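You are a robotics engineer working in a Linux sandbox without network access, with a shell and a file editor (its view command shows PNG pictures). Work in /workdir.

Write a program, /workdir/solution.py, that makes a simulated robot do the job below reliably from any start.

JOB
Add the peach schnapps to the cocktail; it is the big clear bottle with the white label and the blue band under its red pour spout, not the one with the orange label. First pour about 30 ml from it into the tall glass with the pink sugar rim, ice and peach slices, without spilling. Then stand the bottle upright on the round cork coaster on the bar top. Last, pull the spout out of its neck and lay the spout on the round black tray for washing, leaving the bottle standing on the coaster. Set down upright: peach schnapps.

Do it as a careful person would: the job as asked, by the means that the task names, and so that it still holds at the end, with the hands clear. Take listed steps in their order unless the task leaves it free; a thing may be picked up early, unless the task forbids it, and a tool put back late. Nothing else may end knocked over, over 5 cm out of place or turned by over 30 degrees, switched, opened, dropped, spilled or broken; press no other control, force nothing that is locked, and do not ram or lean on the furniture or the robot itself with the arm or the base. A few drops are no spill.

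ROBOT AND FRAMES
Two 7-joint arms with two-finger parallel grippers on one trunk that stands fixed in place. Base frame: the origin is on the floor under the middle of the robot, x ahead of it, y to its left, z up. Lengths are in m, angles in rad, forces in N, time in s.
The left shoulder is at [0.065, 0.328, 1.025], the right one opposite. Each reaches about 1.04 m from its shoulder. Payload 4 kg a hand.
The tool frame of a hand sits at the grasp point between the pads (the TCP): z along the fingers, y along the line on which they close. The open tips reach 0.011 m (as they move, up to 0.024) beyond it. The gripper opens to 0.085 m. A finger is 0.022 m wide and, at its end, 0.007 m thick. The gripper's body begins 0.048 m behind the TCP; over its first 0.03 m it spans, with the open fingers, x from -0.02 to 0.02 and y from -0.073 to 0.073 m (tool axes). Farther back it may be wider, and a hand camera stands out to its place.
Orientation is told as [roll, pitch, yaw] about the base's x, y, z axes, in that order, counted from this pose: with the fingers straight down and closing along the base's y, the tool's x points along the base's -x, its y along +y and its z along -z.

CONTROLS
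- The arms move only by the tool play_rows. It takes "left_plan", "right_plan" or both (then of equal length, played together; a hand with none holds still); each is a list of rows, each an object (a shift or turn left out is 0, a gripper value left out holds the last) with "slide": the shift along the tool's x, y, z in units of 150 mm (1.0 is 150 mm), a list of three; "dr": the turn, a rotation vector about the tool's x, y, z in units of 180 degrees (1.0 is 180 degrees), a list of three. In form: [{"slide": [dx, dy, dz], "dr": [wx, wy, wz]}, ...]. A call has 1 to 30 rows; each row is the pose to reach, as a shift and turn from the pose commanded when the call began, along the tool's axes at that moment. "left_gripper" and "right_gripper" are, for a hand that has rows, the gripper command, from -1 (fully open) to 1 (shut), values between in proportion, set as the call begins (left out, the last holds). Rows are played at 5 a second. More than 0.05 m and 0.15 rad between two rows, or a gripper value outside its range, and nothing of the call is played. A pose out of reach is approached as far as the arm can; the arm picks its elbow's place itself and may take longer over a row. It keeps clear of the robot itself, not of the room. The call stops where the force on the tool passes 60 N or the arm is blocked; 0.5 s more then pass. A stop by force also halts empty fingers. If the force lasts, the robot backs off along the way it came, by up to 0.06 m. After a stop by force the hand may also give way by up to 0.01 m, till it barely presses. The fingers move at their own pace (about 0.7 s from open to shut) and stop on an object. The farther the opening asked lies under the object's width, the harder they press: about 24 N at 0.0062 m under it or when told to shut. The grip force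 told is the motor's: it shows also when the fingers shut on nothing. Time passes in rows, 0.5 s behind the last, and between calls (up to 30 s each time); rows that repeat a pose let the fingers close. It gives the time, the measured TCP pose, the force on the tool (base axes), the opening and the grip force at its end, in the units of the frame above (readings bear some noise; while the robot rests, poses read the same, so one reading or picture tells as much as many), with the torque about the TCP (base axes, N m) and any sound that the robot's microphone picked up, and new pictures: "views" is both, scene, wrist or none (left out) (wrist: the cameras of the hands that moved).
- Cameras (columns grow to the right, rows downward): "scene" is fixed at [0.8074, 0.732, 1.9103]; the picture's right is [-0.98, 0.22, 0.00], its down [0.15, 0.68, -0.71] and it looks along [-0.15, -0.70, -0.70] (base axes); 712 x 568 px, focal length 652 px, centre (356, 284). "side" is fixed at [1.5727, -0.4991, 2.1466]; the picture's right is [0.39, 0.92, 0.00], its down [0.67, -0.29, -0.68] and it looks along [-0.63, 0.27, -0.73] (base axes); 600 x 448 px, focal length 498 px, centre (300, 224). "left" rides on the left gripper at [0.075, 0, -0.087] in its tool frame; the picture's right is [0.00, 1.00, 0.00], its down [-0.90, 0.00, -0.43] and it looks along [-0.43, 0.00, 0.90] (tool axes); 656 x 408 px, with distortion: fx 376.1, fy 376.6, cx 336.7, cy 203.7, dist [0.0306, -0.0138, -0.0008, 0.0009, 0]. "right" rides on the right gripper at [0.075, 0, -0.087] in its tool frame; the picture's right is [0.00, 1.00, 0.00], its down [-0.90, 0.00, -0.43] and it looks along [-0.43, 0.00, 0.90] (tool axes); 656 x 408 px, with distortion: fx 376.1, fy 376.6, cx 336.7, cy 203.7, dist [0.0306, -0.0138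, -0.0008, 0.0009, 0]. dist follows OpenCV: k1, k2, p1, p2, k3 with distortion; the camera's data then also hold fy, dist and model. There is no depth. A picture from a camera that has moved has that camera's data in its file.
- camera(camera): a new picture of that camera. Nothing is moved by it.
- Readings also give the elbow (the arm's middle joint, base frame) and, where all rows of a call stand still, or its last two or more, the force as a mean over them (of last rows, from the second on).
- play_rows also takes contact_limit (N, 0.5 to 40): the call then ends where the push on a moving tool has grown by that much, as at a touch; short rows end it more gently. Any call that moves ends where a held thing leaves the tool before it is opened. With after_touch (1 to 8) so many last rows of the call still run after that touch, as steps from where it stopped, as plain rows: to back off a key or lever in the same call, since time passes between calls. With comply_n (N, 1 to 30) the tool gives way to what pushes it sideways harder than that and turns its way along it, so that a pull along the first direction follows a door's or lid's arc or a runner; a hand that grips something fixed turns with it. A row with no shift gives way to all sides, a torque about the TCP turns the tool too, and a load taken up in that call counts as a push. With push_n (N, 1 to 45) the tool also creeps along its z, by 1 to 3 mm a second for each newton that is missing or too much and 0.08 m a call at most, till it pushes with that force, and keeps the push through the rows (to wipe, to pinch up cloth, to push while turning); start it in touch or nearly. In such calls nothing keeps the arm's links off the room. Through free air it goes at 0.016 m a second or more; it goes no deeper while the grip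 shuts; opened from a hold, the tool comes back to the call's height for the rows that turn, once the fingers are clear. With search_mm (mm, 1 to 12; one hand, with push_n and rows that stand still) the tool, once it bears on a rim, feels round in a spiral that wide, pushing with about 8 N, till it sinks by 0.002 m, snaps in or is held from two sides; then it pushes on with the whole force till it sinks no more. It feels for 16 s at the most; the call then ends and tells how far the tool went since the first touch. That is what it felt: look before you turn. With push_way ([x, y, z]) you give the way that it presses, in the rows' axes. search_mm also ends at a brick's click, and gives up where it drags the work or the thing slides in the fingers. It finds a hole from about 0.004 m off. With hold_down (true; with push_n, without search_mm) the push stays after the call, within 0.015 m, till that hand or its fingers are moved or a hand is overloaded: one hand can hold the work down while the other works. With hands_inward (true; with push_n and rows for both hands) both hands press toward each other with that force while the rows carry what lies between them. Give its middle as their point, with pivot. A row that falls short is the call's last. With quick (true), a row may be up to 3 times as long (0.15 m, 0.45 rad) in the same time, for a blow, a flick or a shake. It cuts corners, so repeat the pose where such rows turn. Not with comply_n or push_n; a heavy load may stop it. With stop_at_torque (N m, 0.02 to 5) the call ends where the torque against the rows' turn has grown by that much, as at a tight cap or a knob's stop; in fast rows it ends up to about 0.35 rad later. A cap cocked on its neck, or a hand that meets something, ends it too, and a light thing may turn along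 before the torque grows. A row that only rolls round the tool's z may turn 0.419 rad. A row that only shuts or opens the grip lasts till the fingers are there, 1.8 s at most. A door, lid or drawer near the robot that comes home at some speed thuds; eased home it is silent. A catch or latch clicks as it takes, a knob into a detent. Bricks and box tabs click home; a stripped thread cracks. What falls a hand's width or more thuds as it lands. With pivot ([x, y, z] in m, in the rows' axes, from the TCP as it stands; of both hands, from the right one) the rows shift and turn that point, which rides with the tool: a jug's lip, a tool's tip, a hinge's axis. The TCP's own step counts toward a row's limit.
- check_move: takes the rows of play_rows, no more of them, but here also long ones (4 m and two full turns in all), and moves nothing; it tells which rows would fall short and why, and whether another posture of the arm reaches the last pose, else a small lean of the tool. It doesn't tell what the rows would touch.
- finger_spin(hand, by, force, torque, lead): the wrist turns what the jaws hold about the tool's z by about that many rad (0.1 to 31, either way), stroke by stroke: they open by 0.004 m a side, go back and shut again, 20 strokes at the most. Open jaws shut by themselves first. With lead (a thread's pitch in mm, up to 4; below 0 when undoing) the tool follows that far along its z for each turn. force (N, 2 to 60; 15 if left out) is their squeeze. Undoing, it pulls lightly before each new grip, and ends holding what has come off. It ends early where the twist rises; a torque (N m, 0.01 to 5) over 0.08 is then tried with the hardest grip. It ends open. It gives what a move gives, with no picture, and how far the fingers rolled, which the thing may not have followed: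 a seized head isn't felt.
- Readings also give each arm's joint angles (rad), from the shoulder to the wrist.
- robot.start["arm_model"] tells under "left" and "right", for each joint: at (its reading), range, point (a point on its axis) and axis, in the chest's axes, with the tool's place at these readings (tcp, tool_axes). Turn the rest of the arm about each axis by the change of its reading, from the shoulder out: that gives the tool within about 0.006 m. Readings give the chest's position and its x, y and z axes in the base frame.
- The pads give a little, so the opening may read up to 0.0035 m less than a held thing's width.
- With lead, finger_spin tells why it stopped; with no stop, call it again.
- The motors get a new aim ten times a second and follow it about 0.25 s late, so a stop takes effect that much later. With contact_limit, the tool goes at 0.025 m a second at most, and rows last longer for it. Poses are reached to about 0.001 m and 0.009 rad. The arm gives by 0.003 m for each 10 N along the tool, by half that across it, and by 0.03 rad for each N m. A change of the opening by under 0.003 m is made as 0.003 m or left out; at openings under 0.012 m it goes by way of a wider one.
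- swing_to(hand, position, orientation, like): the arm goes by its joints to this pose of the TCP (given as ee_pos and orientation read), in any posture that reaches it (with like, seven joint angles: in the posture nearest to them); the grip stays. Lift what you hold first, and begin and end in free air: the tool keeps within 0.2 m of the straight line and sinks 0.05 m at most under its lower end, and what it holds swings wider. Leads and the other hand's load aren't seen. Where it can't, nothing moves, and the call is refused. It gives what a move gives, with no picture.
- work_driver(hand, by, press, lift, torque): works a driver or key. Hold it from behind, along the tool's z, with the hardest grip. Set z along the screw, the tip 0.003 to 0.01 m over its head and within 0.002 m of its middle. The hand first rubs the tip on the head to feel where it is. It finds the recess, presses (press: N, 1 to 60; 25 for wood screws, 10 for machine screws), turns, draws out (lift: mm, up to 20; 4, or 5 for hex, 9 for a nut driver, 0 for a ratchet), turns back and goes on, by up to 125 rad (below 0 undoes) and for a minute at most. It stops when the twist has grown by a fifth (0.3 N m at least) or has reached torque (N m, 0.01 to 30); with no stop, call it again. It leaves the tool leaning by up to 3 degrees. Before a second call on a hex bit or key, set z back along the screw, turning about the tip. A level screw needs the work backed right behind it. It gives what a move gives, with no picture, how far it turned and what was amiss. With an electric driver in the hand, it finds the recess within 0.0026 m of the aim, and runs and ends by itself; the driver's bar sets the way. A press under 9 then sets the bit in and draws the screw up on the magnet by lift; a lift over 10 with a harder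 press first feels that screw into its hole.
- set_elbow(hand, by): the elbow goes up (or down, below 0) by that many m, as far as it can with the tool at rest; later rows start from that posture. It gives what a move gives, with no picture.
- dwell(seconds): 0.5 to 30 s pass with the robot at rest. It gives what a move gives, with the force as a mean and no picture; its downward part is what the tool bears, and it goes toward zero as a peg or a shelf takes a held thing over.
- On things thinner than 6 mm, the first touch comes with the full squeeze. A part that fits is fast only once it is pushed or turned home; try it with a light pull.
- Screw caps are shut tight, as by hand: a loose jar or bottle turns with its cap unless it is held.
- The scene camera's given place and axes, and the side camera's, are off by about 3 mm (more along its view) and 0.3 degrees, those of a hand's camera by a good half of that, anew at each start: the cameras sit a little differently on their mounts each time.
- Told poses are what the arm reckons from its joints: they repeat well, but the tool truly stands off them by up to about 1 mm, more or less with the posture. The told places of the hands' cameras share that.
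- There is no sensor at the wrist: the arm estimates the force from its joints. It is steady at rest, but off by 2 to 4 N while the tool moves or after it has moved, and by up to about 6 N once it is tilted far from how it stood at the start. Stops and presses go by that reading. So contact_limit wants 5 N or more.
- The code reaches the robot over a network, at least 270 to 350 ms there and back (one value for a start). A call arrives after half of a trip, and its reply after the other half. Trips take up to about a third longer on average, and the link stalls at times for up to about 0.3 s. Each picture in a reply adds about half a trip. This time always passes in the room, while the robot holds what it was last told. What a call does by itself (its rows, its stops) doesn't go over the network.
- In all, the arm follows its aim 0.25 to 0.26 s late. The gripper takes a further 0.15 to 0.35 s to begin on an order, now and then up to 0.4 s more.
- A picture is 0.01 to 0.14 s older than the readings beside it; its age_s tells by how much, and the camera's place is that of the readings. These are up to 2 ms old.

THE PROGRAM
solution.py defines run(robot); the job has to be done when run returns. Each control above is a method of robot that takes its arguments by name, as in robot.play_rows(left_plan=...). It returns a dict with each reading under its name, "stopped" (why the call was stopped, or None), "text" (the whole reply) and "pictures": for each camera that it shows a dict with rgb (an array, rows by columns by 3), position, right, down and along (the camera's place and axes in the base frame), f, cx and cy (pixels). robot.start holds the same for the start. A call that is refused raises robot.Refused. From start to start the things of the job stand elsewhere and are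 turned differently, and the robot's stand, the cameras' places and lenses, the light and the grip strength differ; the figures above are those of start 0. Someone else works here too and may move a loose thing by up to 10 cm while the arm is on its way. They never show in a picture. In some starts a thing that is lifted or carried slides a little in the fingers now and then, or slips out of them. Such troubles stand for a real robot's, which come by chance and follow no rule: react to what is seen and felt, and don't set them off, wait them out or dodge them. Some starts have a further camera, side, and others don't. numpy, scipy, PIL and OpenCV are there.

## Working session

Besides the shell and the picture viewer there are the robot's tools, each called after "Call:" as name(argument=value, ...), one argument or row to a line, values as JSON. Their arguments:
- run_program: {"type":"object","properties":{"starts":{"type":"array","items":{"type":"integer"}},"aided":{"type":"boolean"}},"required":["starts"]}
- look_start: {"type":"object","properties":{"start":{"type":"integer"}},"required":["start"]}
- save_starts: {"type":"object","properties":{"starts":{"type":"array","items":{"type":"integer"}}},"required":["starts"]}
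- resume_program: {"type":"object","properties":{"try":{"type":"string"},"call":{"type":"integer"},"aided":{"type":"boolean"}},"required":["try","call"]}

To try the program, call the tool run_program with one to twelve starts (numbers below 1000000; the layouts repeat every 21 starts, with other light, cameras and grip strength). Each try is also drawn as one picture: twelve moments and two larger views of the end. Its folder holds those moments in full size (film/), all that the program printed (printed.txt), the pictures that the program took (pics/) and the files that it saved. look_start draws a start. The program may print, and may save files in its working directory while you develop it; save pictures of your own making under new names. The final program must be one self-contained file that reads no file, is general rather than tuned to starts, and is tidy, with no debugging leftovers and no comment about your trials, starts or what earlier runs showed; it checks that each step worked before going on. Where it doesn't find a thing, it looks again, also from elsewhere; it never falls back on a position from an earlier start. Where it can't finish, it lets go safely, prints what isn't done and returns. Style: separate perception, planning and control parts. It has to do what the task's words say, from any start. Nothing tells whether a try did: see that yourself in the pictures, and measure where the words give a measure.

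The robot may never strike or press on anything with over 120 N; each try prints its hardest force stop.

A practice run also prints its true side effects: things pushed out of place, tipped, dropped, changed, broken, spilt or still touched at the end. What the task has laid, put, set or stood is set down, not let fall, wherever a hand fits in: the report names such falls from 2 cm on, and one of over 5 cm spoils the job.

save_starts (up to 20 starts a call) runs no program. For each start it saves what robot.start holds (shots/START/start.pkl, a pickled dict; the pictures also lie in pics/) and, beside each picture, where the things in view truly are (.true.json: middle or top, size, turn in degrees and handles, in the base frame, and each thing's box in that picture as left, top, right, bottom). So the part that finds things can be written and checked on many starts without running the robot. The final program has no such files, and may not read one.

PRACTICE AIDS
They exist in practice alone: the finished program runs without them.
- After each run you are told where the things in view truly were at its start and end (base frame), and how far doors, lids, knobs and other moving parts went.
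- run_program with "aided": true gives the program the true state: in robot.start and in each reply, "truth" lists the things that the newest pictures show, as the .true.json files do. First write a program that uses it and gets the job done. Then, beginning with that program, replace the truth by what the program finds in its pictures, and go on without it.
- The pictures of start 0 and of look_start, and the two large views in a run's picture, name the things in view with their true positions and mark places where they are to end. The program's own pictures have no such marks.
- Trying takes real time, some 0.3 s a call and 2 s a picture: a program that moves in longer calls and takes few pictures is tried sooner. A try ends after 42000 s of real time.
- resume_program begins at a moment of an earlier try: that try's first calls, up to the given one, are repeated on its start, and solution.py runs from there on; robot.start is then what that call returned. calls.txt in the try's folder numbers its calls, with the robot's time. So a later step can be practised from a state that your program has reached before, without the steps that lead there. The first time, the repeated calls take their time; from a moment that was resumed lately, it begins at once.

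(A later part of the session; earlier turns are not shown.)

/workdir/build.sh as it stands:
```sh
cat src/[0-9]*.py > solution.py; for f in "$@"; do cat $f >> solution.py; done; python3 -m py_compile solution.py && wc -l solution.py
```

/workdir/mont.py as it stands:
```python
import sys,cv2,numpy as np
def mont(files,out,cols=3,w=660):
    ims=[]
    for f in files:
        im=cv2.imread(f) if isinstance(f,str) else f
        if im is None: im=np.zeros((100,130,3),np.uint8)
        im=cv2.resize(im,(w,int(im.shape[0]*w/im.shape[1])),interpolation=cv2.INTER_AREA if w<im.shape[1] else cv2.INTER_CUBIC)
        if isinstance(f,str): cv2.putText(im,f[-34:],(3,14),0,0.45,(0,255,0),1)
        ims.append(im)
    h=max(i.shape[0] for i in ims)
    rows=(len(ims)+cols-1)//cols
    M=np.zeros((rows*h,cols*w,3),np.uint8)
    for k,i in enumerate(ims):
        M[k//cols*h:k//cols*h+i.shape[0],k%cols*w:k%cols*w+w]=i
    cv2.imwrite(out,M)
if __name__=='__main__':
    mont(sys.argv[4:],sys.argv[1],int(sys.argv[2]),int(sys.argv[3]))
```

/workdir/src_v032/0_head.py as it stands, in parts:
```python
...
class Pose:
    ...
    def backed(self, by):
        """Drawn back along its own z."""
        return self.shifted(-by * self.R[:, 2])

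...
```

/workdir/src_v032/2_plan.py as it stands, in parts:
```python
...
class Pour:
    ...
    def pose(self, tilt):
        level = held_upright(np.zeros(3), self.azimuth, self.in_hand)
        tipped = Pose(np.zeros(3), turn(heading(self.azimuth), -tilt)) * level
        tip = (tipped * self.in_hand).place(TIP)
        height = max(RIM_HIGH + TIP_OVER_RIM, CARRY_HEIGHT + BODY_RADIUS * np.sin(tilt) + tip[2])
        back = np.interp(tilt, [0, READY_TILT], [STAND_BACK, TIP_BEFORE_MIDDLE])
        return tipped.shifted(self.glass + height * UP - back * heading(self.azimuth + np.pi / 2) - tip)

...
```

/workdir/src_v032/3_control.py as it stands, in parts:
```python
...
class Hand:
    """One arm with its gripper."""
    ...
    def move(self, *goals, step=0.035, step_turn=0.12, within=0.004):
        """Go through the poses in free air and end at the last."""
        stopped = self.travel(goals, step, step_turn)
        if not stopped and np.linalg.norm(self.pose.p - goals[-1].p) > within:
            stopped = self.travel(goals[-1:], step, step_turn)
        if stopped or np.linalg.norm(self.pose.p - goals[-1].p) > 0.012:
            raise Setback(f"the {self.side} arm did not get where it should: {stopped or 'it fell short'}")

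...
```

Call:
resume_program(
  try="032_start79",
  call=37,
)

```text
start 79: the program ran to its end; ended at 94 s after 21 calls; force stops 0; side effects: schnapps tipped; spilled 12 ml or g; something was spilt; picture: runs/034_start79/film.png
truly, at the start (base frame, m): peach schnapps bottle middle [0.555, -0.137, 1.091], turned 21.0 degrees; sugar-rimmed glass middle [0.694, -0.012, 1.058], turned 90.0 degrees; coaster middle [0.539, 0.065, 0.948], turned -153.0 degrees; round tray middle [0.93, -0.01, 0.957], turned 90.0 degrees; pour spout middle [0.555, -0.137, 1.252], turned 21.0 degrees; peach vodka bottle middle [0.71, -0.368, 1.088], turned 114.0 degrees; pour spout middle [0.71, -0.368, 1.246], turned 114.0 degrees; ice cube middle [0.722, 0.412, 0.995], turned 94.0 degrees; ice cube middle [0.741, 0.451, 0.993], turned 103.0 degrees; ice cube middle [0.754, 0.417, 0.994], turned -135.0 degrees; ice cube middle [0.764, 0.387, 0.993], turned 106.0 degrees; ice cube middle [0.785, 0.36, 1.012], turned 84.0 degrees; ice bucket middle [0.785, 0.41, 1.005], turned 90.0 degrees; paper straw middle [0.728, 0.588, 1.053], turned -132.0 degrees; ice cube middle [0.79, 0.424, 1.006], turned 156.0 degrees; ice cube middle [0.674, -0.007, 1.14], turned 84.0 degrees
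truly, at the end (base frame, m): peach schnapps bottle middle [0.513, -0.687, 0.039], turned -60.0 degrees; sugar-rimmed glass middle [0.694, -0.012, 1.058], turned 90.0 degrees; coaster middle [0.539, 0.065, 0.948], turned -153.0 degrees; round tray middle [0.93, -0.01, 0.957], turned 90.0 degrees; ice cube middle [0.674, -0.007, 1.14], turned 84.0 degrees; ice cube middle [0.687, 0.001, 1.166], turned 97.0 degrees; ice cube middle [0.701, -0.026, 1.138], turned 88.0 degrees; pour spout middle [0.709, -0.371, 1.246], turned 119.0 degrees; ice cube middle [0.704, 0.003, 1.138], turned 84.0 degrees; peach vodka bottle middle [0.709, -0.371, 1.088], turned 119.0 degrees; twist-off cap middle [0.865, -0.355, 1.171], turned 120.0 degrees
truly, parts that move: scored flap turns from 0 (shut) to 80 (open) degrees: 0 at the start, 0 to 0 on the way, 0 at the end; ring pull turns from 0 (shut) to 85 (open) degrees: -0 at the start, -0 to -0 on the way, -0 at the end
start tilt 70.7 zup -0.004 F [  2.5   0.6 -13.4] T [-0.67 -0.15  0.42] o 0.0762 36.7
1 tilt 75.5 zup -0.002 F [ -0.9   0.4 -13.7] T [-0.67  0.14  0.29] o 0.077 36.8
2 tilt 80.6 zup -0.009 F [  2.3   1.9 -13.1] T [-0.64 -0.17  0.4 ] o 0.077 36.9
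3 tilt 85.8 zup 0.0 F [  0.6   0.3 -11.9] T [-0.61 -0.    0.19] o 0.077 37.1
4 tilt 90.6 zup -0.007 F [  1.9   2.4 -13.7] T [-0.85 -0.51  0.12] o 0.0762 36.0
5 tilt 95.6 zup 0.0 F [  2.1   0.2 -14.3] T [-0.78 -0.32  0.29] o 0.0762 35.7
6 tilt 100.9 zup -0.002 F [ 0.5  1.7 -3.2] T [-0.54 -0.08 -0.1 ] o 0.0 26.0
stopped in row 1 (left hand): the held thing left the tool; the commanded pose is now the measured one
```

```bash
cd /workdir && ls runs/034_start79/pics/*png | xargs -n1 basename | tail -14 | tr '\n' ' '; L=($(ls runs/034_start79/pics/*left.png | tail -7)); R=($(ls runs/034_start79/pics/*right.png | tail -7)); python3 mont.py tmp/o.png 4 400 ${L[0]} ${L[3]} ${L[4]} ${L[5]} ${R[0]} ${R[3]} ${R[4]} ${R[5]}
```

```text
051_left.png 052_right.png 055_left.png 056_right.png 058_left.png 059_right.png 061_left.png 062_right.png 065_left.png 066_right.png 068_left.png 069_right.png 072_left.png 073_right.png 
```

View /workdir/tmp/o.png

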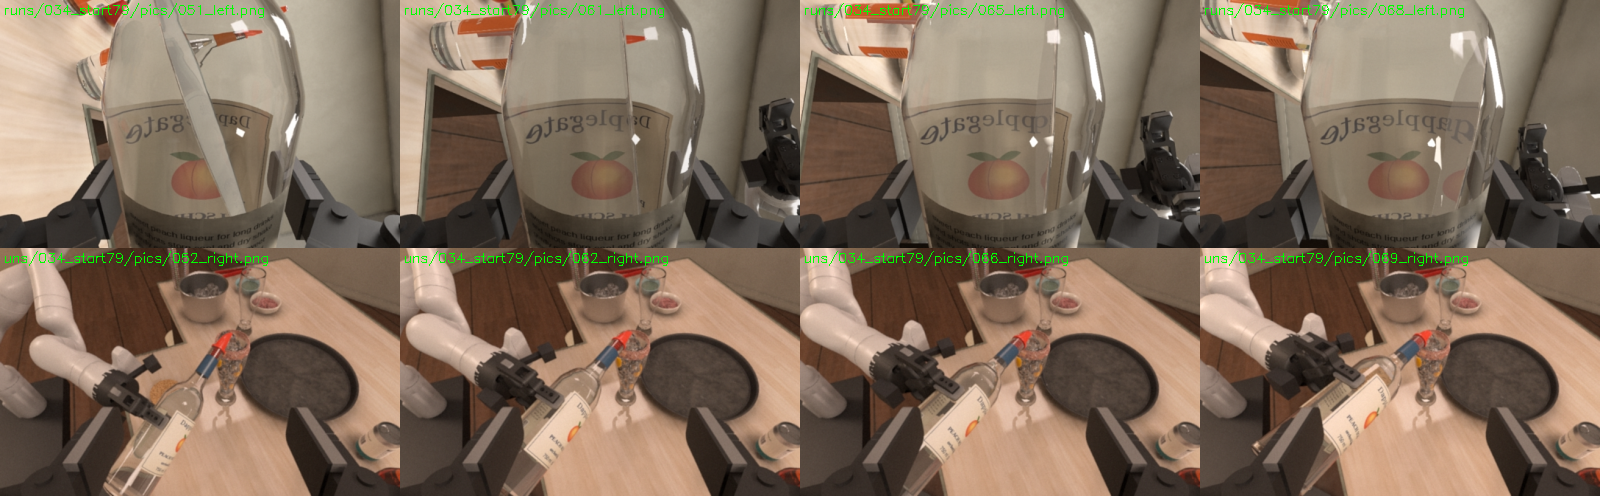

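```bash
cd /workdir
cat > m_deep.py <<'E'

_grasp = Hand.grasp
def _g(self, width, *a):
    if self.side == "left" and width > 0.07:
        self.move(self.pose.backed(-0.007), step=0.004, within=0.001)
    return _grasp(self, width, *a)
Hand.grasp = _g
MOST_SETBACKS = 1
E
bash build.sh dev_tail.py m_deep.py; python3 mont.py tmp/o.png 3 500 $(ls runs/032_start90/film/*.png | tail -3); tail -22 runs/032_start90/calls.txt | tr '\n' ';'
```

```text
1766 solution.py
79 166.1 s camera;80 168.0 s play_rows;81 170.1 s play_rows;82 172.1 s play_rows;83 173.9 s play_rows;84 179.5 s swing_to;85 181.6 s play_rows;86 184.8 s play_rows;87 187.1 s play_rows;88 187.5 s camera;89 192.2 s play_rows;90 192.6 s camera;91 194.7 s play_rows;92 197.3 s play_rows;93 201.0 s play_rows;94 202.7 s play_rows;95 203.1 s camera;96 203.7 s camera;97 204.3 s camera;98 205.0 s camera;99 208.8 s play_rows;100 209.2 s camera;
```

Call:
run_program(
  starts=[79],
)

```text
start 79: the program ran to its end; ended at 173 s after 89 calls; force stops 0; side effects: none; picture: runs/035_start79/film.png
truly, at the start (base frame, m): peach schnapps bottle middle [0.555, -0.137, 1.091], turned 21.0 degrees; sugar-rimmed glass middle [0.694, -0.012, 1.058], turned 90.0 degrees; coaster middle [0.539, 0.065, 0.948], turned -153.0 degrees; round tray middle [0.93, -0.01, 0.957], turned 90.0 degrees; pour spout middle [0.555, -0.137, 1.252], turned 21.0 degrees; peach vodka bottle middle [0.71, -0.368, 1.088], turned 114.0 degrees; pour spout middle [0.71, -0.368, 1.246], turned 114.0 degrees; ice cube middle [0.722, 0.412, 0.995], turned 94.0 degrees; ice cube middle [0.741, 0.451, 0.993], turned 103.0 degrees; ice cube middle [0.754, 0.417, 0.994], turned -135.0 degrees; ice cube middle [0.764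, 0.387, 0.993], turned 106.0 degrees; ice cube middle [0.785, 0.36, 1.012], turned 84.0 degrees; ice bucket middle [0.785, 0.41, 1.005], turned 90.0 degrees; paper straw middle [0.728, 0.588, 1.053], turned -132.0 degrees; ice cube middle [0.79, 0.424, 1.006], turned 156.0 degrees; ice cube middle [0.674, -0.007, 1.14], turned 84.0 degrees
truly, at the end (base frame, m): peach schnapps bottle middle [0.534, 0.062, 1.097], turned 19.0 degrees; sugar-rimmed glass middle [0.694, -0.012, 1.058], turned 90.0 degrees; coaster middle [0.538, 0.064, 0.948], turned -154.0 degrees; round tray middle [0.93, -0.01, 0.957], turned 90.0 degrees; ice cube middle [0.687, 0.001, 1.166], turned 97.0 degrees; ice cube middle [0.704, 0.003, 1.138], turned 85.0 degrees; ice cube middle [0.674, -0.007, 1.139], turned 84.0 degrees; ice cube middle [0.785, 0.36, 1.012], turned 84.0 degrees; ice cube middle [0.822, 0.356, 1.015], turned 123.0 degrees; ice cube middle [0.701, -0.026, 1.138], turned 88.0 degrees; ice cube middle [0.722, 0.412, 0.995], turned 94.0 degrees; ice cube middle [0.764, 0.387, 0.993], turned 106.0 degrees; pour spout middle [0.71, -0.368, 1.246], turned 114.0 degrees; plain tall glass middle [0.88, 0.235, 1.058], turned 90.0 degrees; ice cube middle [0.79, 0.424, 1.006], turned 156.0 degrees; ice cube middle [0.754, 0.417, 0.994], turned -135.0 degrees
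truly, parts that move: scored flap turns from 0 (shut) to 80 (open) degrees: 0 at the start, 0 to 0 on the way, 0 at the end; ring pull turns from 0 (shut) to 85 (open) degrees: -0 at the start, -0 to -0 on the way, -0 at the end
By the level, which is a rough check, 20 ml have left the bottle.
Done: the schnapps is poured, the bottle stands on the coaster, the spout lies on the tray.
```

View /workdir/tmp/o.png

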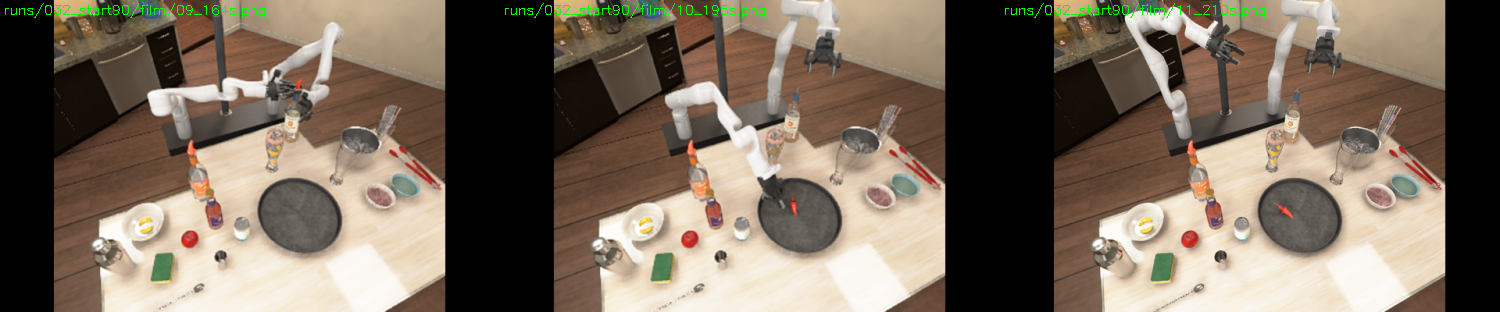

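```bash
cd /workdir; grep -n "fit_held\|find_level\|track_label\|play_ l.* o 0.07" runs/035_start79/log.txt | sed 's/ q \[[^]]*\] e [0-9.]*//' | cut -c1-135 | head -34; python3 mont.py tmp/o.png 2 500 $(ls runs/035_start79/pics/*left.png | sed -n '6,7p')
```

```text
35:25 play_ l 4 t 60.8 [0.5576, -0.1423, 1.0704] F [3.2, 0.1, -2.4] o 0.0762 37.0   
36:26 play_ l 4 t 62.4 [0.5566, -0.1427, 1.0953] F [2.5, -0.3, -12.6] o 0.0762 36.7   
38:  > fit_held_bottle [-0.1241, 0.0, -0.0067] axis [1.0, 0.0001, -0.0034] spout [0.0003, -0.9981, 0.0621]
41:  > find_level 0.154
46:33 play_ l 2 t 72.0 [0.5575, -0.1276, 1.0963] F [1.2, 1.8, -13.1] o 0.0762 36.6   
47:34 play_ l 2 t 73.2 [0.5576, -0.1151, 1.0989] F [0.8, 1.5, -12.0] o 0.0762 36.8   
49:  > fit_held_bottle [-0.1242, 0.0, -0.0063] axis [1.0, 0.0001, -0.0035] spout [0.0002, -0.9998, 0.0211]
51:36 play_ l 12 t 77.1 [0.5152, -0.1443, 1.141] F [0.9, 2.3, -14.1] o 0.0762 36.5   
53:  > fit_held_bottle [-0.1255, 0.0, -0.0066] axis [1.0, 0.0001, -0.0007] spout [0.0001, -0.9999, 0.0154]
55:38 play_ l 1 t 78.8 [0.5163, -0.1436, 1.1424] F [1.8, 0.2, -12.7] o 0.0762 36.4   
56:39 play_ l 26 t 85.0 [0.5155, -0.1449, 1.1419] F [0.8, 1.1, -12.9] o 0.0762 37.0   
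57:40 play_ l 11 t 88.1 [0.5543, -0.1163, 1.0998] F [0.3, 0.4, -11.3] o 0.0762 37.2   
59:  > fit_held_bottle [-0.1239, 0.0, -0.0065] axis [1.0, 0.0001, 0.0001] spout [0.0001, -0.9998, -0.0191]
62:  > track_label [0.0012, -0.0024, -0.0035]
63:  > find_level 0.1487
64:44 play_ l 3 t 93.4 [0.5515, -0.0722, 1.0994] F [0.6, 0.5, -12.8] o 0.0762 37.1   
65:45 play_ l 3 t 95.0 [0.5494, -0.0284, 1.0983] F [1.8, 2.2, -12.3] o 0.0762 36.7   
66:46 play_ l 3 t 96.4 [0.5458, 0.0149, 1.0983] F [1.7, 1.3, -13.2] o 0.0762 36.8   
67:47 play_ l 3 t 97.9 [0.5431, 0.0581, 1.0974] F [1.6, 1.8, -13.0] o 0.0762 36.8   
70:  > fit_held_bottle [-0.1243, 0.0, -0.0062] axis [1.0, 0.0001, -0.0018] spout [0.0, -0.9993, -0.0373]
72:50 play_ l 1 t 102.4 [0.5399, 0.0591, 1.091] F [2.1, 2.0, -11.2] o 0.0762 36.7   
73:51 play_ l 6 t 104.3 [0.5396, 0.059, 1.0766] F [2.4, 0.7, -10.4] o 0.0762 36.9 stopped in row 5 (left hand): the force on the tool c
74:52 play_ l 4 t 105.6 [0.5391, 0.0589, 1.0765] F [1.9, 1.5, -10.6] o 0.0762 36.9 stopped in row 2 (left hand): the force on the tool 
82:58 play_ l 4 t 113.3 [0.5388, 0.0573, 1.0776] F [4.5, 1.2, 0.6] o 0.0762 36.8   
89:  > fit_held_bottle [-0.1254, 0.0, -0.0058] axis [1.0, 0.0002, -0.0037] spout [-0.0, -0.9987, -0.0518]
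```

View /workdir/tmp/o.png

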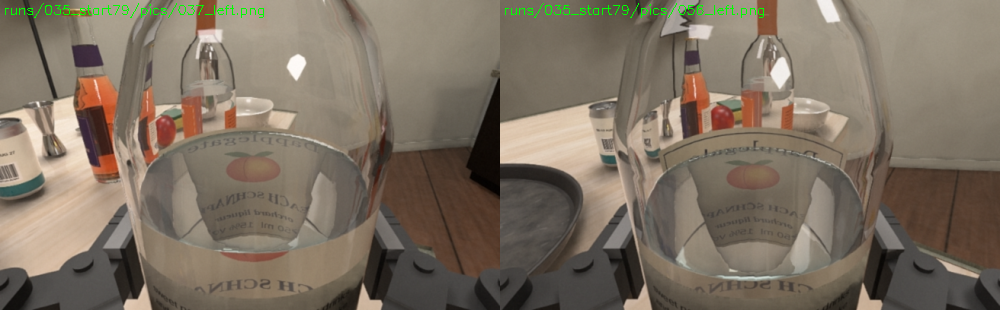

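```bash
cd /workdir && ls && bash build.sh && cmp solution.py final_v032.py && echo same && wc -l solution.py
```

```text
__pycache__
build.sh
cam.py
cs.py
dev.py
dev_tail.py
e1.py
e2.py
e3.py
e4.py
e5.py
ed.py
endm.py
fake.py
fake2.py
final_v032.py
fk.sh
fk2.sh
kin.py
lay.py
lev.py
lev2.py
lev3.py
lev4.py
lev5.py
lev6.py
lib.py
lv.py
m_deep.py
m_drop.py
m_giveup.py
m_move.py
m_pull.py
mont.py
pics
pl.py
runs
shots
solution.py
src
src_v012
src_v013b
src_v032
st.py
start0
t1.py
t10.py
t11.py
t12.py
t13.py
t14.py
t2.py
t3.py
t4.py
t5.py
t6.py
t7.py
t8.py
t9.py
tmp
tp.py
truth.py
x1.py
x2.py
x3.py
x3v.py
x4.py
x4h.py
x5.py
x6.py
x7.py
x8.py
x9.py
xs.py
zoom.py
1712 solution.py
same
1712 solution.py
```

```bash
cd /workdir && cat src/4_job.py
```

```text
# =============================================================================
# The job
# =============================================================================

# Where each hand's camera first looks from and at, and the arm's posture there (elbow out).
LOOKOUTS = {"left": ([0.40, 0.25, 1.52], [0.62, -0.12, 1.10], [-1.6, 0.55, -2.2, 1.43, -0.3, 1.05, 0.75]),
            "right": ([0.40, -0.38, 1.53], [0.64, -0.02, 1.10], [-1.7, 0.55, -2.0, 1.22, -0.45, 1.4, 0.9])}
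ELBOW_HEIGHT = 1.3
SLIMMEST_SPOUT = 0.004
MOST_SETBACKS, MOST_STEPS, MOST_POURS = 8, 12, 2
WATCH_AZIMUTH = {"left": np.radians(-35), "right": np.radians(55)}


class Job:
    def __init__(self, robot):
        self.link = Link(robot)
        self.left, self.right = Hand(self.link, "left"), Hand(self.link, "right")
        self.contents = Contents()
        self.bar = None             # height of the bar top
        self.bottle = None          # its pose where it last stood
        self.in_hand = None         # its pose in the left tool's frame while it is held
        self.vacated = None         # where it stood at first
        self.other_bottle = None
        self.places = {}            # feet of the glass, the coaster and the tray
        self.pour = None            # the pour while the bottle is tipped
        self.poured, self.pours = 0.0, 0    # ml, and how often
        self.spout = "in bottle"    # then "in hand", "loose" or "on tray"
        self.spout_place = None

    # ----- looking -----------------------------------------------------------

    def posts(self):
        """What stands in the way, the schnapps bottle apart."""
        posts = glass_posts(self.places[GLASS]) if GLASS in self.places else []
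        return posts + (bottle_posts(self.other_bottle) if self.other_bottle is not None else [])

    def bottle_now(self):
        return self.left.pose * self.in_hand if self.in_hand else self.bottle

    def other_arm_posts(self, hand):
        other = self.right if hand is self.left else self.left
        return ball_posts(other.arm.balls(other.joints))

    def planner(self, hand, more_posts=(), alone=False):
        """A planner for the hand; alone: the other arm will make way."""
        load = placed_balls(self.in_hand, BOTTLE_BALLS) if hand is self.left and self.in_hand else NO_BALLS
        posts = self.posts() + ([] if alone else self.other_arm_posts(hand)) + list(more_posts)
        return Planner(hand.arm, hand.joints, posts, self.bar, load)

    def rise(self, hand):
        """Bring the hand to the travelling height; a part of it straight up where no way is free."""
        for _ in range(6):
            if hand.pose.p[2] > self.bar + TRAVEL_HEIGHT - 0.06:
                return
            planner = self.planner(hand, [axis_post(self.bottle_now().p)])
            try:
                route = planner.route(ways_up(hand.pose, self.bar, hand.arm.shoulder))
            except Setback:
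                route = [hand.pose.shifted(0.12 * UP)]
            if hand.travel(route, 0.035):
                break
        raise Setback(f"the {hand.side} hand does not rise")

    def enter(self, hand, ways, more_posts=()):
        """Bring the hand, in a fitting posture, to the beginning of the best way; gives that route."""
        self.rise(hand)
        hand.swing(*self.planner(hand, more_posts).entry(ways))
        route = self.planner(hand, more_posts).route(ways)
        hand.move(route[0])
        return route

    def watch(self, hand, target, swerve=0.0, distance=0.38, more_posts=()):
        """Bring the hand's camera to where it sees the target."""
        self.rise(hand)
        posts = bottle_posts(self.bottle_now().p) + list(more_posts)
        hiding = self.posts() + self.other_arm_posts(hand)
        ways = ways_to_watch(target, self.bar, WATCH_AZIMUTH[hand.side] + swerve, distance, hiding)
        try:
            route = self.planner(hand, posts).route(ways)
        except Setback:
            route = self.enter(hand, ways, posts)
        hand.move(*route, step=0.045)

    def search(self, name, find, views, hand, around):
        """Find a thing in the views; failing that, with the fixed cameras, then from other sides."""
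        found = find(views)
        if found is None:
            views = views + self.link.views(*self.link.fixed_cameras)
            found = find(views)
        for swerve in (-0.6, 0.4, 0.0):
            if found is None and hand is not None:
                self.watch(hand, around, swerve, 0.5)
                found = find(self.link.views(hand.side, *self.link.fixed_cameras))
        if found is None:
            raise Setback(f"the {name} is not to be seen")
        return found

    def refind(self, thing, views, hand):
        """Update the place of the glass, coaster or tray; gives how far it is from where it was."""
        before = self.places[thing]
        self.places[thing] = self.search(thing.name, lambda v: find_round(thing, v, self.bar, before),
                                         views, hand, before + 0.1 * UP)
        return level_distance(before, self.places[thing])

    def refind_bottle(self, views, track=track_bottle):
        """Update the pose of the standing bottle; gives how far it is from where it was."""
        before = self.bottle
        track = track if self.spout == "in bottle" else track_band
        self.bottle = self.search("schnapps bottle", lambda v: track(v, before), views,
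                                  self.right, before.place(0.25 * UP))
        return level_distance(before.p, self.bottle.p)

    def refind_in_hand(self, views):
        outline = bottle_outline if self.spout == "in bottle" else band_outline
        self.in_hand = self.search("held bottle", lambda v: fit_held_bottle(v, self.left.pose, self.in_hand, outline),
                                   views, self.right, self.bottle_now().place(0.25 * UP))

    def survey(self):
        """Raise both hands over the bar top and find everything."""
        for hand in (self.right, self.left):
            eye, target, posture = map(np.array, LOOKOUTS[hand.side])
            start = hand.pose
            raised = Pose(np.r_[start.p[:2], eye[2] - 0.1], turn((0, 1, 0), -0.8) @ start.R)
            hand.travel([start.shifted(0.13 * UP), raised], 0.045)
            hand.swing(looking_pose(eye, target), posture)
        views = self.link.views("left", "right", *self.link.fixed_cameras[:1])
        for shift in ([0, -0.25, 0], [0, 0.25, 0], [0.25, 0, 0], None):
            self.bottle = find_bottle(views)
            if self.bottle or shift is None:
                break
            for hand in (self.right, self.left):
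                eye, target, _ = map(np.array, LOOKOUTS[hand.side])
                hand.move(looking_pose(eye, target + shift))
            views = self.link.views("left", "right", *self.link.fixed_cameras)
        if self.bottle is None:
            raise Setback("the schnapps bottle is not to be seen")
        self.bar, self.vacated = self.bottle.p[2], self.bottle.p
        self.other_bottle = find_other_bottle(views, self.bar)
        for thing in (GLASS, COASTER, TRAY):
            self.places[thing] = self.search(thing.name, lambda v: find_round(thing, v, self.bar), views,
                                             self.right, np.array([0.7, 0.0, self.bar]))

    # ----- taking the bottle ---------------------------------------------------

    def reach_neck(self):
        """Bring the open left hand about the bottle's neck, looking again on the way."""
        for _ in range(4):
            self.rise(self.left)
            self.watch(self.right, self.bottle.place(0.25 * UP))
            route = self.enter(self.left, ways_to_bottle(self.bottle.p, self.bar), [axis_post(self.bottle.p)])
            self.left.move(route[1])
            for gap in (0.05, 0.0, None):
                views = self.link.views("left", "right")
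                glass = find_round(GLASS, views, self.bar, self.places[GLASS])
                glass_moved = glass is not None and level_distance(glass, self.places[GLASS]) > 0.02
                if glass_moved:
                    self.places[GLASS] = glass
                if self.refind_bottle(views) > 0.018 or glass_moved:
                    break
                if gap is None:
                    return
                self.left.move(neck_pose(self.bottle.p, self.left.azimuth).backed(gap), step=0.02, within=0.0015)
        raise Setback("the bottle is not where it was at each new look")

    def turn_bottle(self, any_yaw):
        """Turn the bottle by its neck till its spout points to the left of the hand."""
        for _ in range(10):
            begin, end = plan_stroke(self.planner(self.left), self.bottle, any_yaw)
            self.left.move(neck_pose(self.bottle.p, begin), step=0.02, within=0.001)
            if begin == end:
                return
            if not self.left.grasp(2 * BAND_RADIUS + 0.001):
                raise Setback("the fingers did not close on the bottle's neck")
            self.left.move(neck_pose(self.bottle.p, end), step_turn=0.08)
            self.left.open()
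            if self.refind_bottle(self.link.views("left", "right")) > 0.018:
                raise Setback("the bottle has left the open fingers")
        raise Setback("the bottle does not turn with the fingers")

    def about_bottle(self):
        """Whether the left hand's fingers stand to both sides of the bottle."""
        tcp = self.left.pose.p
        return level_distance(tcp, self.bottle.p) < 0.02 and tcp[2] < self.bottle.p[2] + TIP[2]

    def hold_bottle(self, any_yaw):
        """Take the standing bottle by its body, unless it is in the hand."""
        if self.in_hand:
            return
        if not self.about_bottle():
            self.reach_neck()
            self.left.keep_elbow_up(ELBOW_HEIGHT)
            self.turn_bottle(any_yaw)
        if self.left.touch(body_pose(self.bottle.p, self.left.azimuth), 10):
            raise Setback("the fingers met something on their way down the bottle")
        if not self.left.grasp(2 * BODY_RADIUS):
            raise Setback("the fingers did not close on the bottle's body")
        held = self.left.pose.inverse() * self.bottle
        self.in_hand = Pose(held.p * [1, 0, 1], held.R)

    def lift_bottle(self):
        """Have the bottle upright at the carrying height; take it anew if it has slid far in the fingers."""
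        for _ in range(4):
            if abs(self.in_hand.inverse().p[2] - BODY_GRIP) > 0.02:
                self.stand_here()
                self.hold_bottle(any_yaw=True)
            foot = np.r_[self.bottle_now().p[:2], self.bar + CARRY_HEIGHT]
            self.left.move(held_upright(foot, self.left.azimuth, self.in_hand), step=0.008)
            self.refind_in_hand(self.link.views("right"))
            if not self.hangs_low():
                return
        raise Setback("the bottle does not rise with the hand")

    def hangs_low(self):
        return self.bottle_now().p[2] < self.bar + CARRY_HEIGHT - 0.006

    def carry(self, route):
        """Carry the bottle along the route in short legs; tells whether it got there without slipping down."""
        for goal in route:
            for pose in self.left.pose.path_to(goal, 0.06, 0.3):
                load = self.left.load
                self.left.keep_elbow_up(ELBOW_HEIGHT)
                self.left.move(pose, step=0.02, step_turn=0.1, within=0.012)
                if self.left.load < load - 4.5:
                    self.refind_in_hand(self.link.views("right"))
                    if self.hangs_low():
                        self.lift_bottle()
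                        return False
        return True

    # ----- pouring -------------------------------------------------------------

    def glass_stays(self):
        """Look at the held bottle and the glass; tells whether the glass stands where it stood."""
        views = self.link.views("right")
        self.refind_in_hand(views)
        return self.refind(GLASS, views, self.right) < 0.02

    def aim(self):
        """Bring the spout over the glass, the bottle tipped to just short of pouring."""
        for _ in range(6):
            planner = self.planner(self.left, alone=True)
            pour, route = plan_pour(planner, self.left.pose, self.places[GLASS], self.in_hand)
            between = (pour.glass + self.bottle_now().p + pour.pose(0.0).p) / 3
            self.watch(self.right, np.r_[between[:2], self.bar + 0.24], 0.25, 0.42, pour.posts())
            if self.refind(GLASS, self.link.views("right"), self.right) > 0.02:
                continue
            if not self.carry(route) or not self.glass_stays():
                continue
            if self.hangs_low():
                self.lift_bottle()
            self.pour = Pour(self.places[GLASS], pour.azimuth, self.in_hand)
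            self.left.move(self.pour.pose(0.0), *self.pour.poses(0.0, READY_TILT))
            if self.glass_stays():
                self.pour = Pour(self.places[GLASS], pour.azimuth, self.in_hand)
                self.left.move(self.pour.pose(READY_TILT), within=0.002)
                return
            self.straighten()
        raise Setback("the glass or the held bottle is elsewhere at each new look")

    def straighten(self):
        """Bring a tipped bottle back upright along the way of the pour."""
        if self.pour:
            tilt = np.arccos(np.clip(self.bottle_now().R[2, 2], -1, 1))
            self.left.move(*Pour(self.pour.glass, self.pour.azimuth, self.in_hand).poses(tilt, 0.0))
            self.pour = None

    def calm_view(self):
        """The holding hand's view of the bottle once the liquid has come to rest."""
        self.link.call("dwell", seconds=1.0)
        return self.link.views("left")[0]

    def level_after(self, in_hand, label):
        """The level, or None; if it can be, read against the label as it was seen with the bottle so held."""
        view = self.calm_view()
        return find_level(view, track_label(view, self.left.pose * in_hand, label) or self.bottle_now())

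    def pour_dose(self):
        """Pour what is missing in one timed tilt, and see that the level has sunk."""
        self.hold_bottle(any_yaw=False)
        self.lift_bottle()
        view, in_hand = self.calm_view(), self.in_hand
        label = label_print(view, self.bottle_now())
        before = find_level(view, self.bottle_now()) or find_level(self.calm_view(), self.bottle_now())
        volume = self.contents.volume(before or MIDDLING_LEVEL)
        self.aim()
        earlier, self.poured, self.pours = self.poured, DOSE, self.pours + 1
        stopped = self.left.play([self.pour.pose(tilt) for tilt in self.contents.tilts_for(volume, DOSE - earlier)])
        self.straighten()
        self.refind_in_hand(self.link.views("right"))
        after = self.level_after(in_hand, label) or self.level_after(in_hand, label)
        if before is None or after is None:
            print("The level in the bottle could not be read; the dose is by time alone.")
            return
        sunk = max(volume - self.contents.volume(after), 0.0)
        print(f"By the level, which is a rough check, {sunk:.0f} ml have left the bottle.")
        if stopped or sunk < 0.4 * (DOSE - earlier):
            self.poured = earlier + sunk

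    # ----- standing the bottle down ----------------------------------------------

    def stand_on(self, seat):
        """Lower the held bottle till it stands on the seat, and open the hand."""
        above = held_upright(seat + 0.012 * UP, self.left.azimuth, self.in_hand)
        self.left.move(above, step=0.01, within=0.0015)
        if not self.left.touch(above.shifted(-0.03 * UP), 6):
            raise Setback("the bottle did not meet what it should stand on")
        standing = self.bottle_now()
        self.bottle, self.in_hand = upright(np.r_[standing.p[:2], seat[2]], azimuth_of(standing.R[:, 0])), None
        self.left.open()
        self.refind_bottle(self.link.views("right"), track_band)

    def stand_here(self):
        """Stand the held bottle down where it is: wholly on the coaster, or clear of its edge."""
        coaster = self.places[COASTER]
        away = np.r_[self.bottle_now().p[:2], self.bar] - coaster
        if np.linalg.norm(away) < 0.013:
            self.stand_on(coaster + COASTER_HEIGHT * UP)
        else:
            self.stand_on(coaster + unit(away) * max(np.linalg.norm(away), COASTER_RADIUS + BODY_RADIUS + 0.006))

    def stand_on_coaster(self):
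        self.hold_bottle(any_yaw=True)
        if self.hangs_low():
            self.lift_bottle()
        for _ in range(6):
            foot = self.places[COASTER] + CARRY_HEIGHT * UP
            if not self.carry(self.planner(self.left).route(ways_to_coaster(self.left.pose, foot, self.in_hand))[:2]):
                continue
            self.watch(self.right, foot + 0.12 * UP, distance=0.5)
            views = self.link.views("right")
            self.refind_in_hand(views)
            if self.refind(COASTER, views, self.right) < 0.02:
                break
            if self.hangs_low():
                self.lift_bottle()
        else:
            raise Setback("the coaster or the held bottle is elsewhere at each new look")
        self.stand_on(self.places[COASTER] + COASTER_HEIGHT * UP)
        self.refind(COASTER, self.link.views("right"), self.right)
        if not self.on_coaster():
            raise Setback("the bottle does not stand on the middle of the coaster")

    def on_coaster(self):
        return self.in_hand is None and level_distance(self.bottle.p, self.places[COASTER]) < 0.013

    # ----- the spout -------------------------------------------------------------

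    def pull_spout(self):
        """The left hand holds the bottle on the coaster while the right hand draws the spout out."""
        self.hold_bottle(any_yaw=True)
        _, before, grip = self.enter(self.right, ways_to_spout(self.bottle, self.bar, self.right.arm.shoulder))
        self.right.move(before)
        views = self.link.views("right")
        if shows_band(views[0], self.bottle_now()) and not shows_spout(views[0], self.bottle_now()):
            self.spout, self.spout_place = "loose", self.bottle.p
            self.leave_bottle()
            return
        self.refind_in_hand(views)
        grip = grip.shifted(self.bottle_now().place(COLLAR_GRIP * UP) - self.bottle.place(COLLAR_GRIP * UP))
        self.right.move(before, grip, step=0.02, within=0.001)
        if not self.right.grasp(2 * COLLAR_RADIUS, 0.004, SLIMMEST_SPOUT):
            raise Setback("the fingers did not close on the spout's collar")
        hanging = self.right.pose.inverse() * self.bottle_now()
        self.right.play([self.right.pose.shifted(TUG * UP)] * 2)
        stuck = self.right.pose.p[2] < grip.p[2] + 0.03
        if stuck or shows_band(self.link.views("right")[0], self.right.pose * hanging):
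            self.right.touch(grip, 10)
            raise Setback("the spout did not come out")
        self.spout = "in hand"
        self.right.move(grip.shifted(0.085 * UP), step=0.015)
        self.leave_bottle()

    def leave_bottle(self):
        """Let go of the standing bottle, and draw the hand back."""
        self.in_hand = None
        self.left.open()
        self.left.move(self.left.pose.backed(0.08), step=0.02)

    def lay_spout(self):
        standing = bottle_posts(self.bottle.p)
        for _ in range(4):
            tray = self.places[TRAY]
            top, above, down = self.enter(self.right, ways_to_tray(tray, self.right.arm.shoulder), standing)
            self.watch(self.left, tray, distance=0.7, more_posts=ball_posts(placed_balls(above, HAND_BALLS)))
            if self.refind(TRAY, self.link.views("left"), self.left) > 0.02:
                continue
            self.right.move(above, step=0.025)
            if self.refind(TRAY, self.link.views("left"), self.left) < 0.02:
                break
            self.right.move(top)
        else:
            raise Setback("the tray is not where it was at each new look")
        self.put_spout_down(top, above, down)

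    def put_spout_down(self, top, above, down):
        """From above, lower the spout till it bears, let go and rise; one that has slid hangs lower."""
        if self.right.reading("opening") > 2 * COLLAR_RADIUS - 0.004:
            self.right.move(down.shifted(0.03 * UP), step=0.015)
        if not self.right.touch(down.shifted(-0.02 * UP), 5):
            raise Setback("the spout did not meet what it should lie on")
        self.spout, self.spout_place = "loose", self.right.pose.p
        self.right.open(0.06)
        self.right.move(above, step=0.015)
        self.right.move(top)

    def fetch_spout(self):
        """See where the loose spout has come to rest, and pick it up unless that is the tray or the bottle."""
        views = self.link.views("right", "left", *self.link.fixed_cameras)
        if sum(shows_spout(view, self.bottle) for view in views) > 1:
            self.spout = "in bottle"
            return
        near = np.r_[self.spout_place[:2], self.bar]
        lying = self.search("loose spout", lambda v: find_lying_spout(v, self.bar, near, 0.4), views, self.right, near)
        self.spout_place = lying.p
        ends = lying.place([[0.035, 0, 0], [-0.035, 0, 0]])
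        if max(level_distance(end, self.places[TRAY]) for end in ends) < TRAY_RADIUS:
            self.spout = "on tray"
            return
        self.watch(self.left, lying.p, distance=0.7)
        ways = ways_to_lying_spout(lying, self.places[TRAY])
        top, above, down = self.enter(self.right, ways, bottle_posts(self.bottle.p))
        self.right.open(PICKING_OPENING)
        self.right.move(above)
        now = find_lying_spout(self.link.views("right", "left", *self.link.fixed_cameras), self.bar, lying.p, 0.1)
        if now is not None and level_distance(now.p, lying.p) < 0.03:
            self.pick_spout(down.shifted((now.p - lying.p) * [1, 1, 0]))
        self.right.move(above, step=0.015)
        self.right.move(top)
        if self.spout != "in hand":
            raise Setback("the loose spout was not picked up")

    def pick_spout(self, down):
        self.right.move(down.shifted(0.03 * UP), step=0.015)
        if self.right.touch(down, 6):
            self.right.move(self.right.pose.backed(0.01), step=0.005)
        if self.right.grasp(0.025, 0.008, SLIMMEST_SPOUT):
            self.spout = "in hand"

    # ----- order of work, and what to do after a setback ---------------------------

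    def undone(self):
        """The parts of the job that are still to do, in their order, each with its step."""
        parts = [("pouring the schnapps", self.pour_dose, self.poured > DOSE - 5),
                 ("standing the bottle on the coaster", self.stand_on_coaster, self.on_coaster()),
                 ("pulling the spout", self.pull_spout, self.spout != "in bottle"),
                 ("laying the spout on the tray", self.lay_spout if self.spout == "in hand" else self.fetch_spout,
                  self.spout == "on tray")]
        return [(name, step) for name, step, done in parts if not done]

    def review(self):
        """With the hands clear, see where the bottle and the coaster stand now."""
        self.rise(self.left)
        self.watch(self.right, self.bottle.place(0.14 * UP), distance=0.5)
        views = self.link.views("right")
        self.refind_bottle(views)
        self.refind(COASTER, views, self.right)

    def work(self):
        """Do what is undone, till a last look finds nothing more or a step meets with a setback."""
        for _ in range(MOST_STEPS):
            if not self.undone():
                self.review()
            if not self.undone() or (self.pours >= MOST_POURS and self.undone()[0][1] == self.pour_dose):
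                return
            self.undone()[0][1]()

    def recover(self):
        """Stand the bottle down, free the hands of all but a pulled spout, and raise them."""
        if self.spout == "in hand" and not self.right.holds:
            self.spout, self.spout_place = "loose", self.right.pose.p
        if self.spout != "in hand":
            self.right.open()
            self.rise(self.right)
        if self.in_hand and self.left.holds:
            self.straighten()
            if self.bottle_now().p[2] > self.bar + COASTER_HEIGHT + 0.004:
                self.stand_here()
        if self.in_hand:
            standing = self.bottle_now()
            self.bottle = upright(np.r_[standing.p[:2], self.bar], azimuth_of(standing.R[:, 0]))
        self.in_hand = self.pour = None
        self.left.open()
        if self.about_bottle():
            self.leave_bottle()
        self.rise(self.left)
        self.rise(self.right)

    def give_up(self):
        """Leave nothing in the hands: a pulled spout is laid on the place that the bottle has left."""
        self.recover()
        if self.spout == "in hand":
            bearing = azimuth_of(self.vacated - self.right.arm.shoulder)
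            ways = ways_to_lay("a free place", [(self.vacated, 0.0)], bearing, self.bar)
            top, above, down = self.enter(self.right, ways, bottle_posts(self.bottle.p))
            self.right.move(above, step=0.025)
            self.put_spout_down(top, above, down)


def attempt(action):
    """Carry the action out; tells whether it went without a setback, and prints one."""
    try:
        action()
    except Setback as setback:
        print(f"Setback: {setback}.")
        return False
    return True


def run(robot):
    job = Job(robot)
    if not attempt(job.survey):
        print("Not done: any of the job.")
        return
    for _ in range(MOST_SETBACKS):
        if attempt(job.work):
            break
        attempt(job.recover)
    if job.undone():
        attempt(job.give_up)
        print("Not done: " + "; ".join(name for name, _ in job.undone()) + ".")
    else:
        print("Done: the schnapps is poured, the bottle stands on the coaster, the spout lies on the tray.")
```

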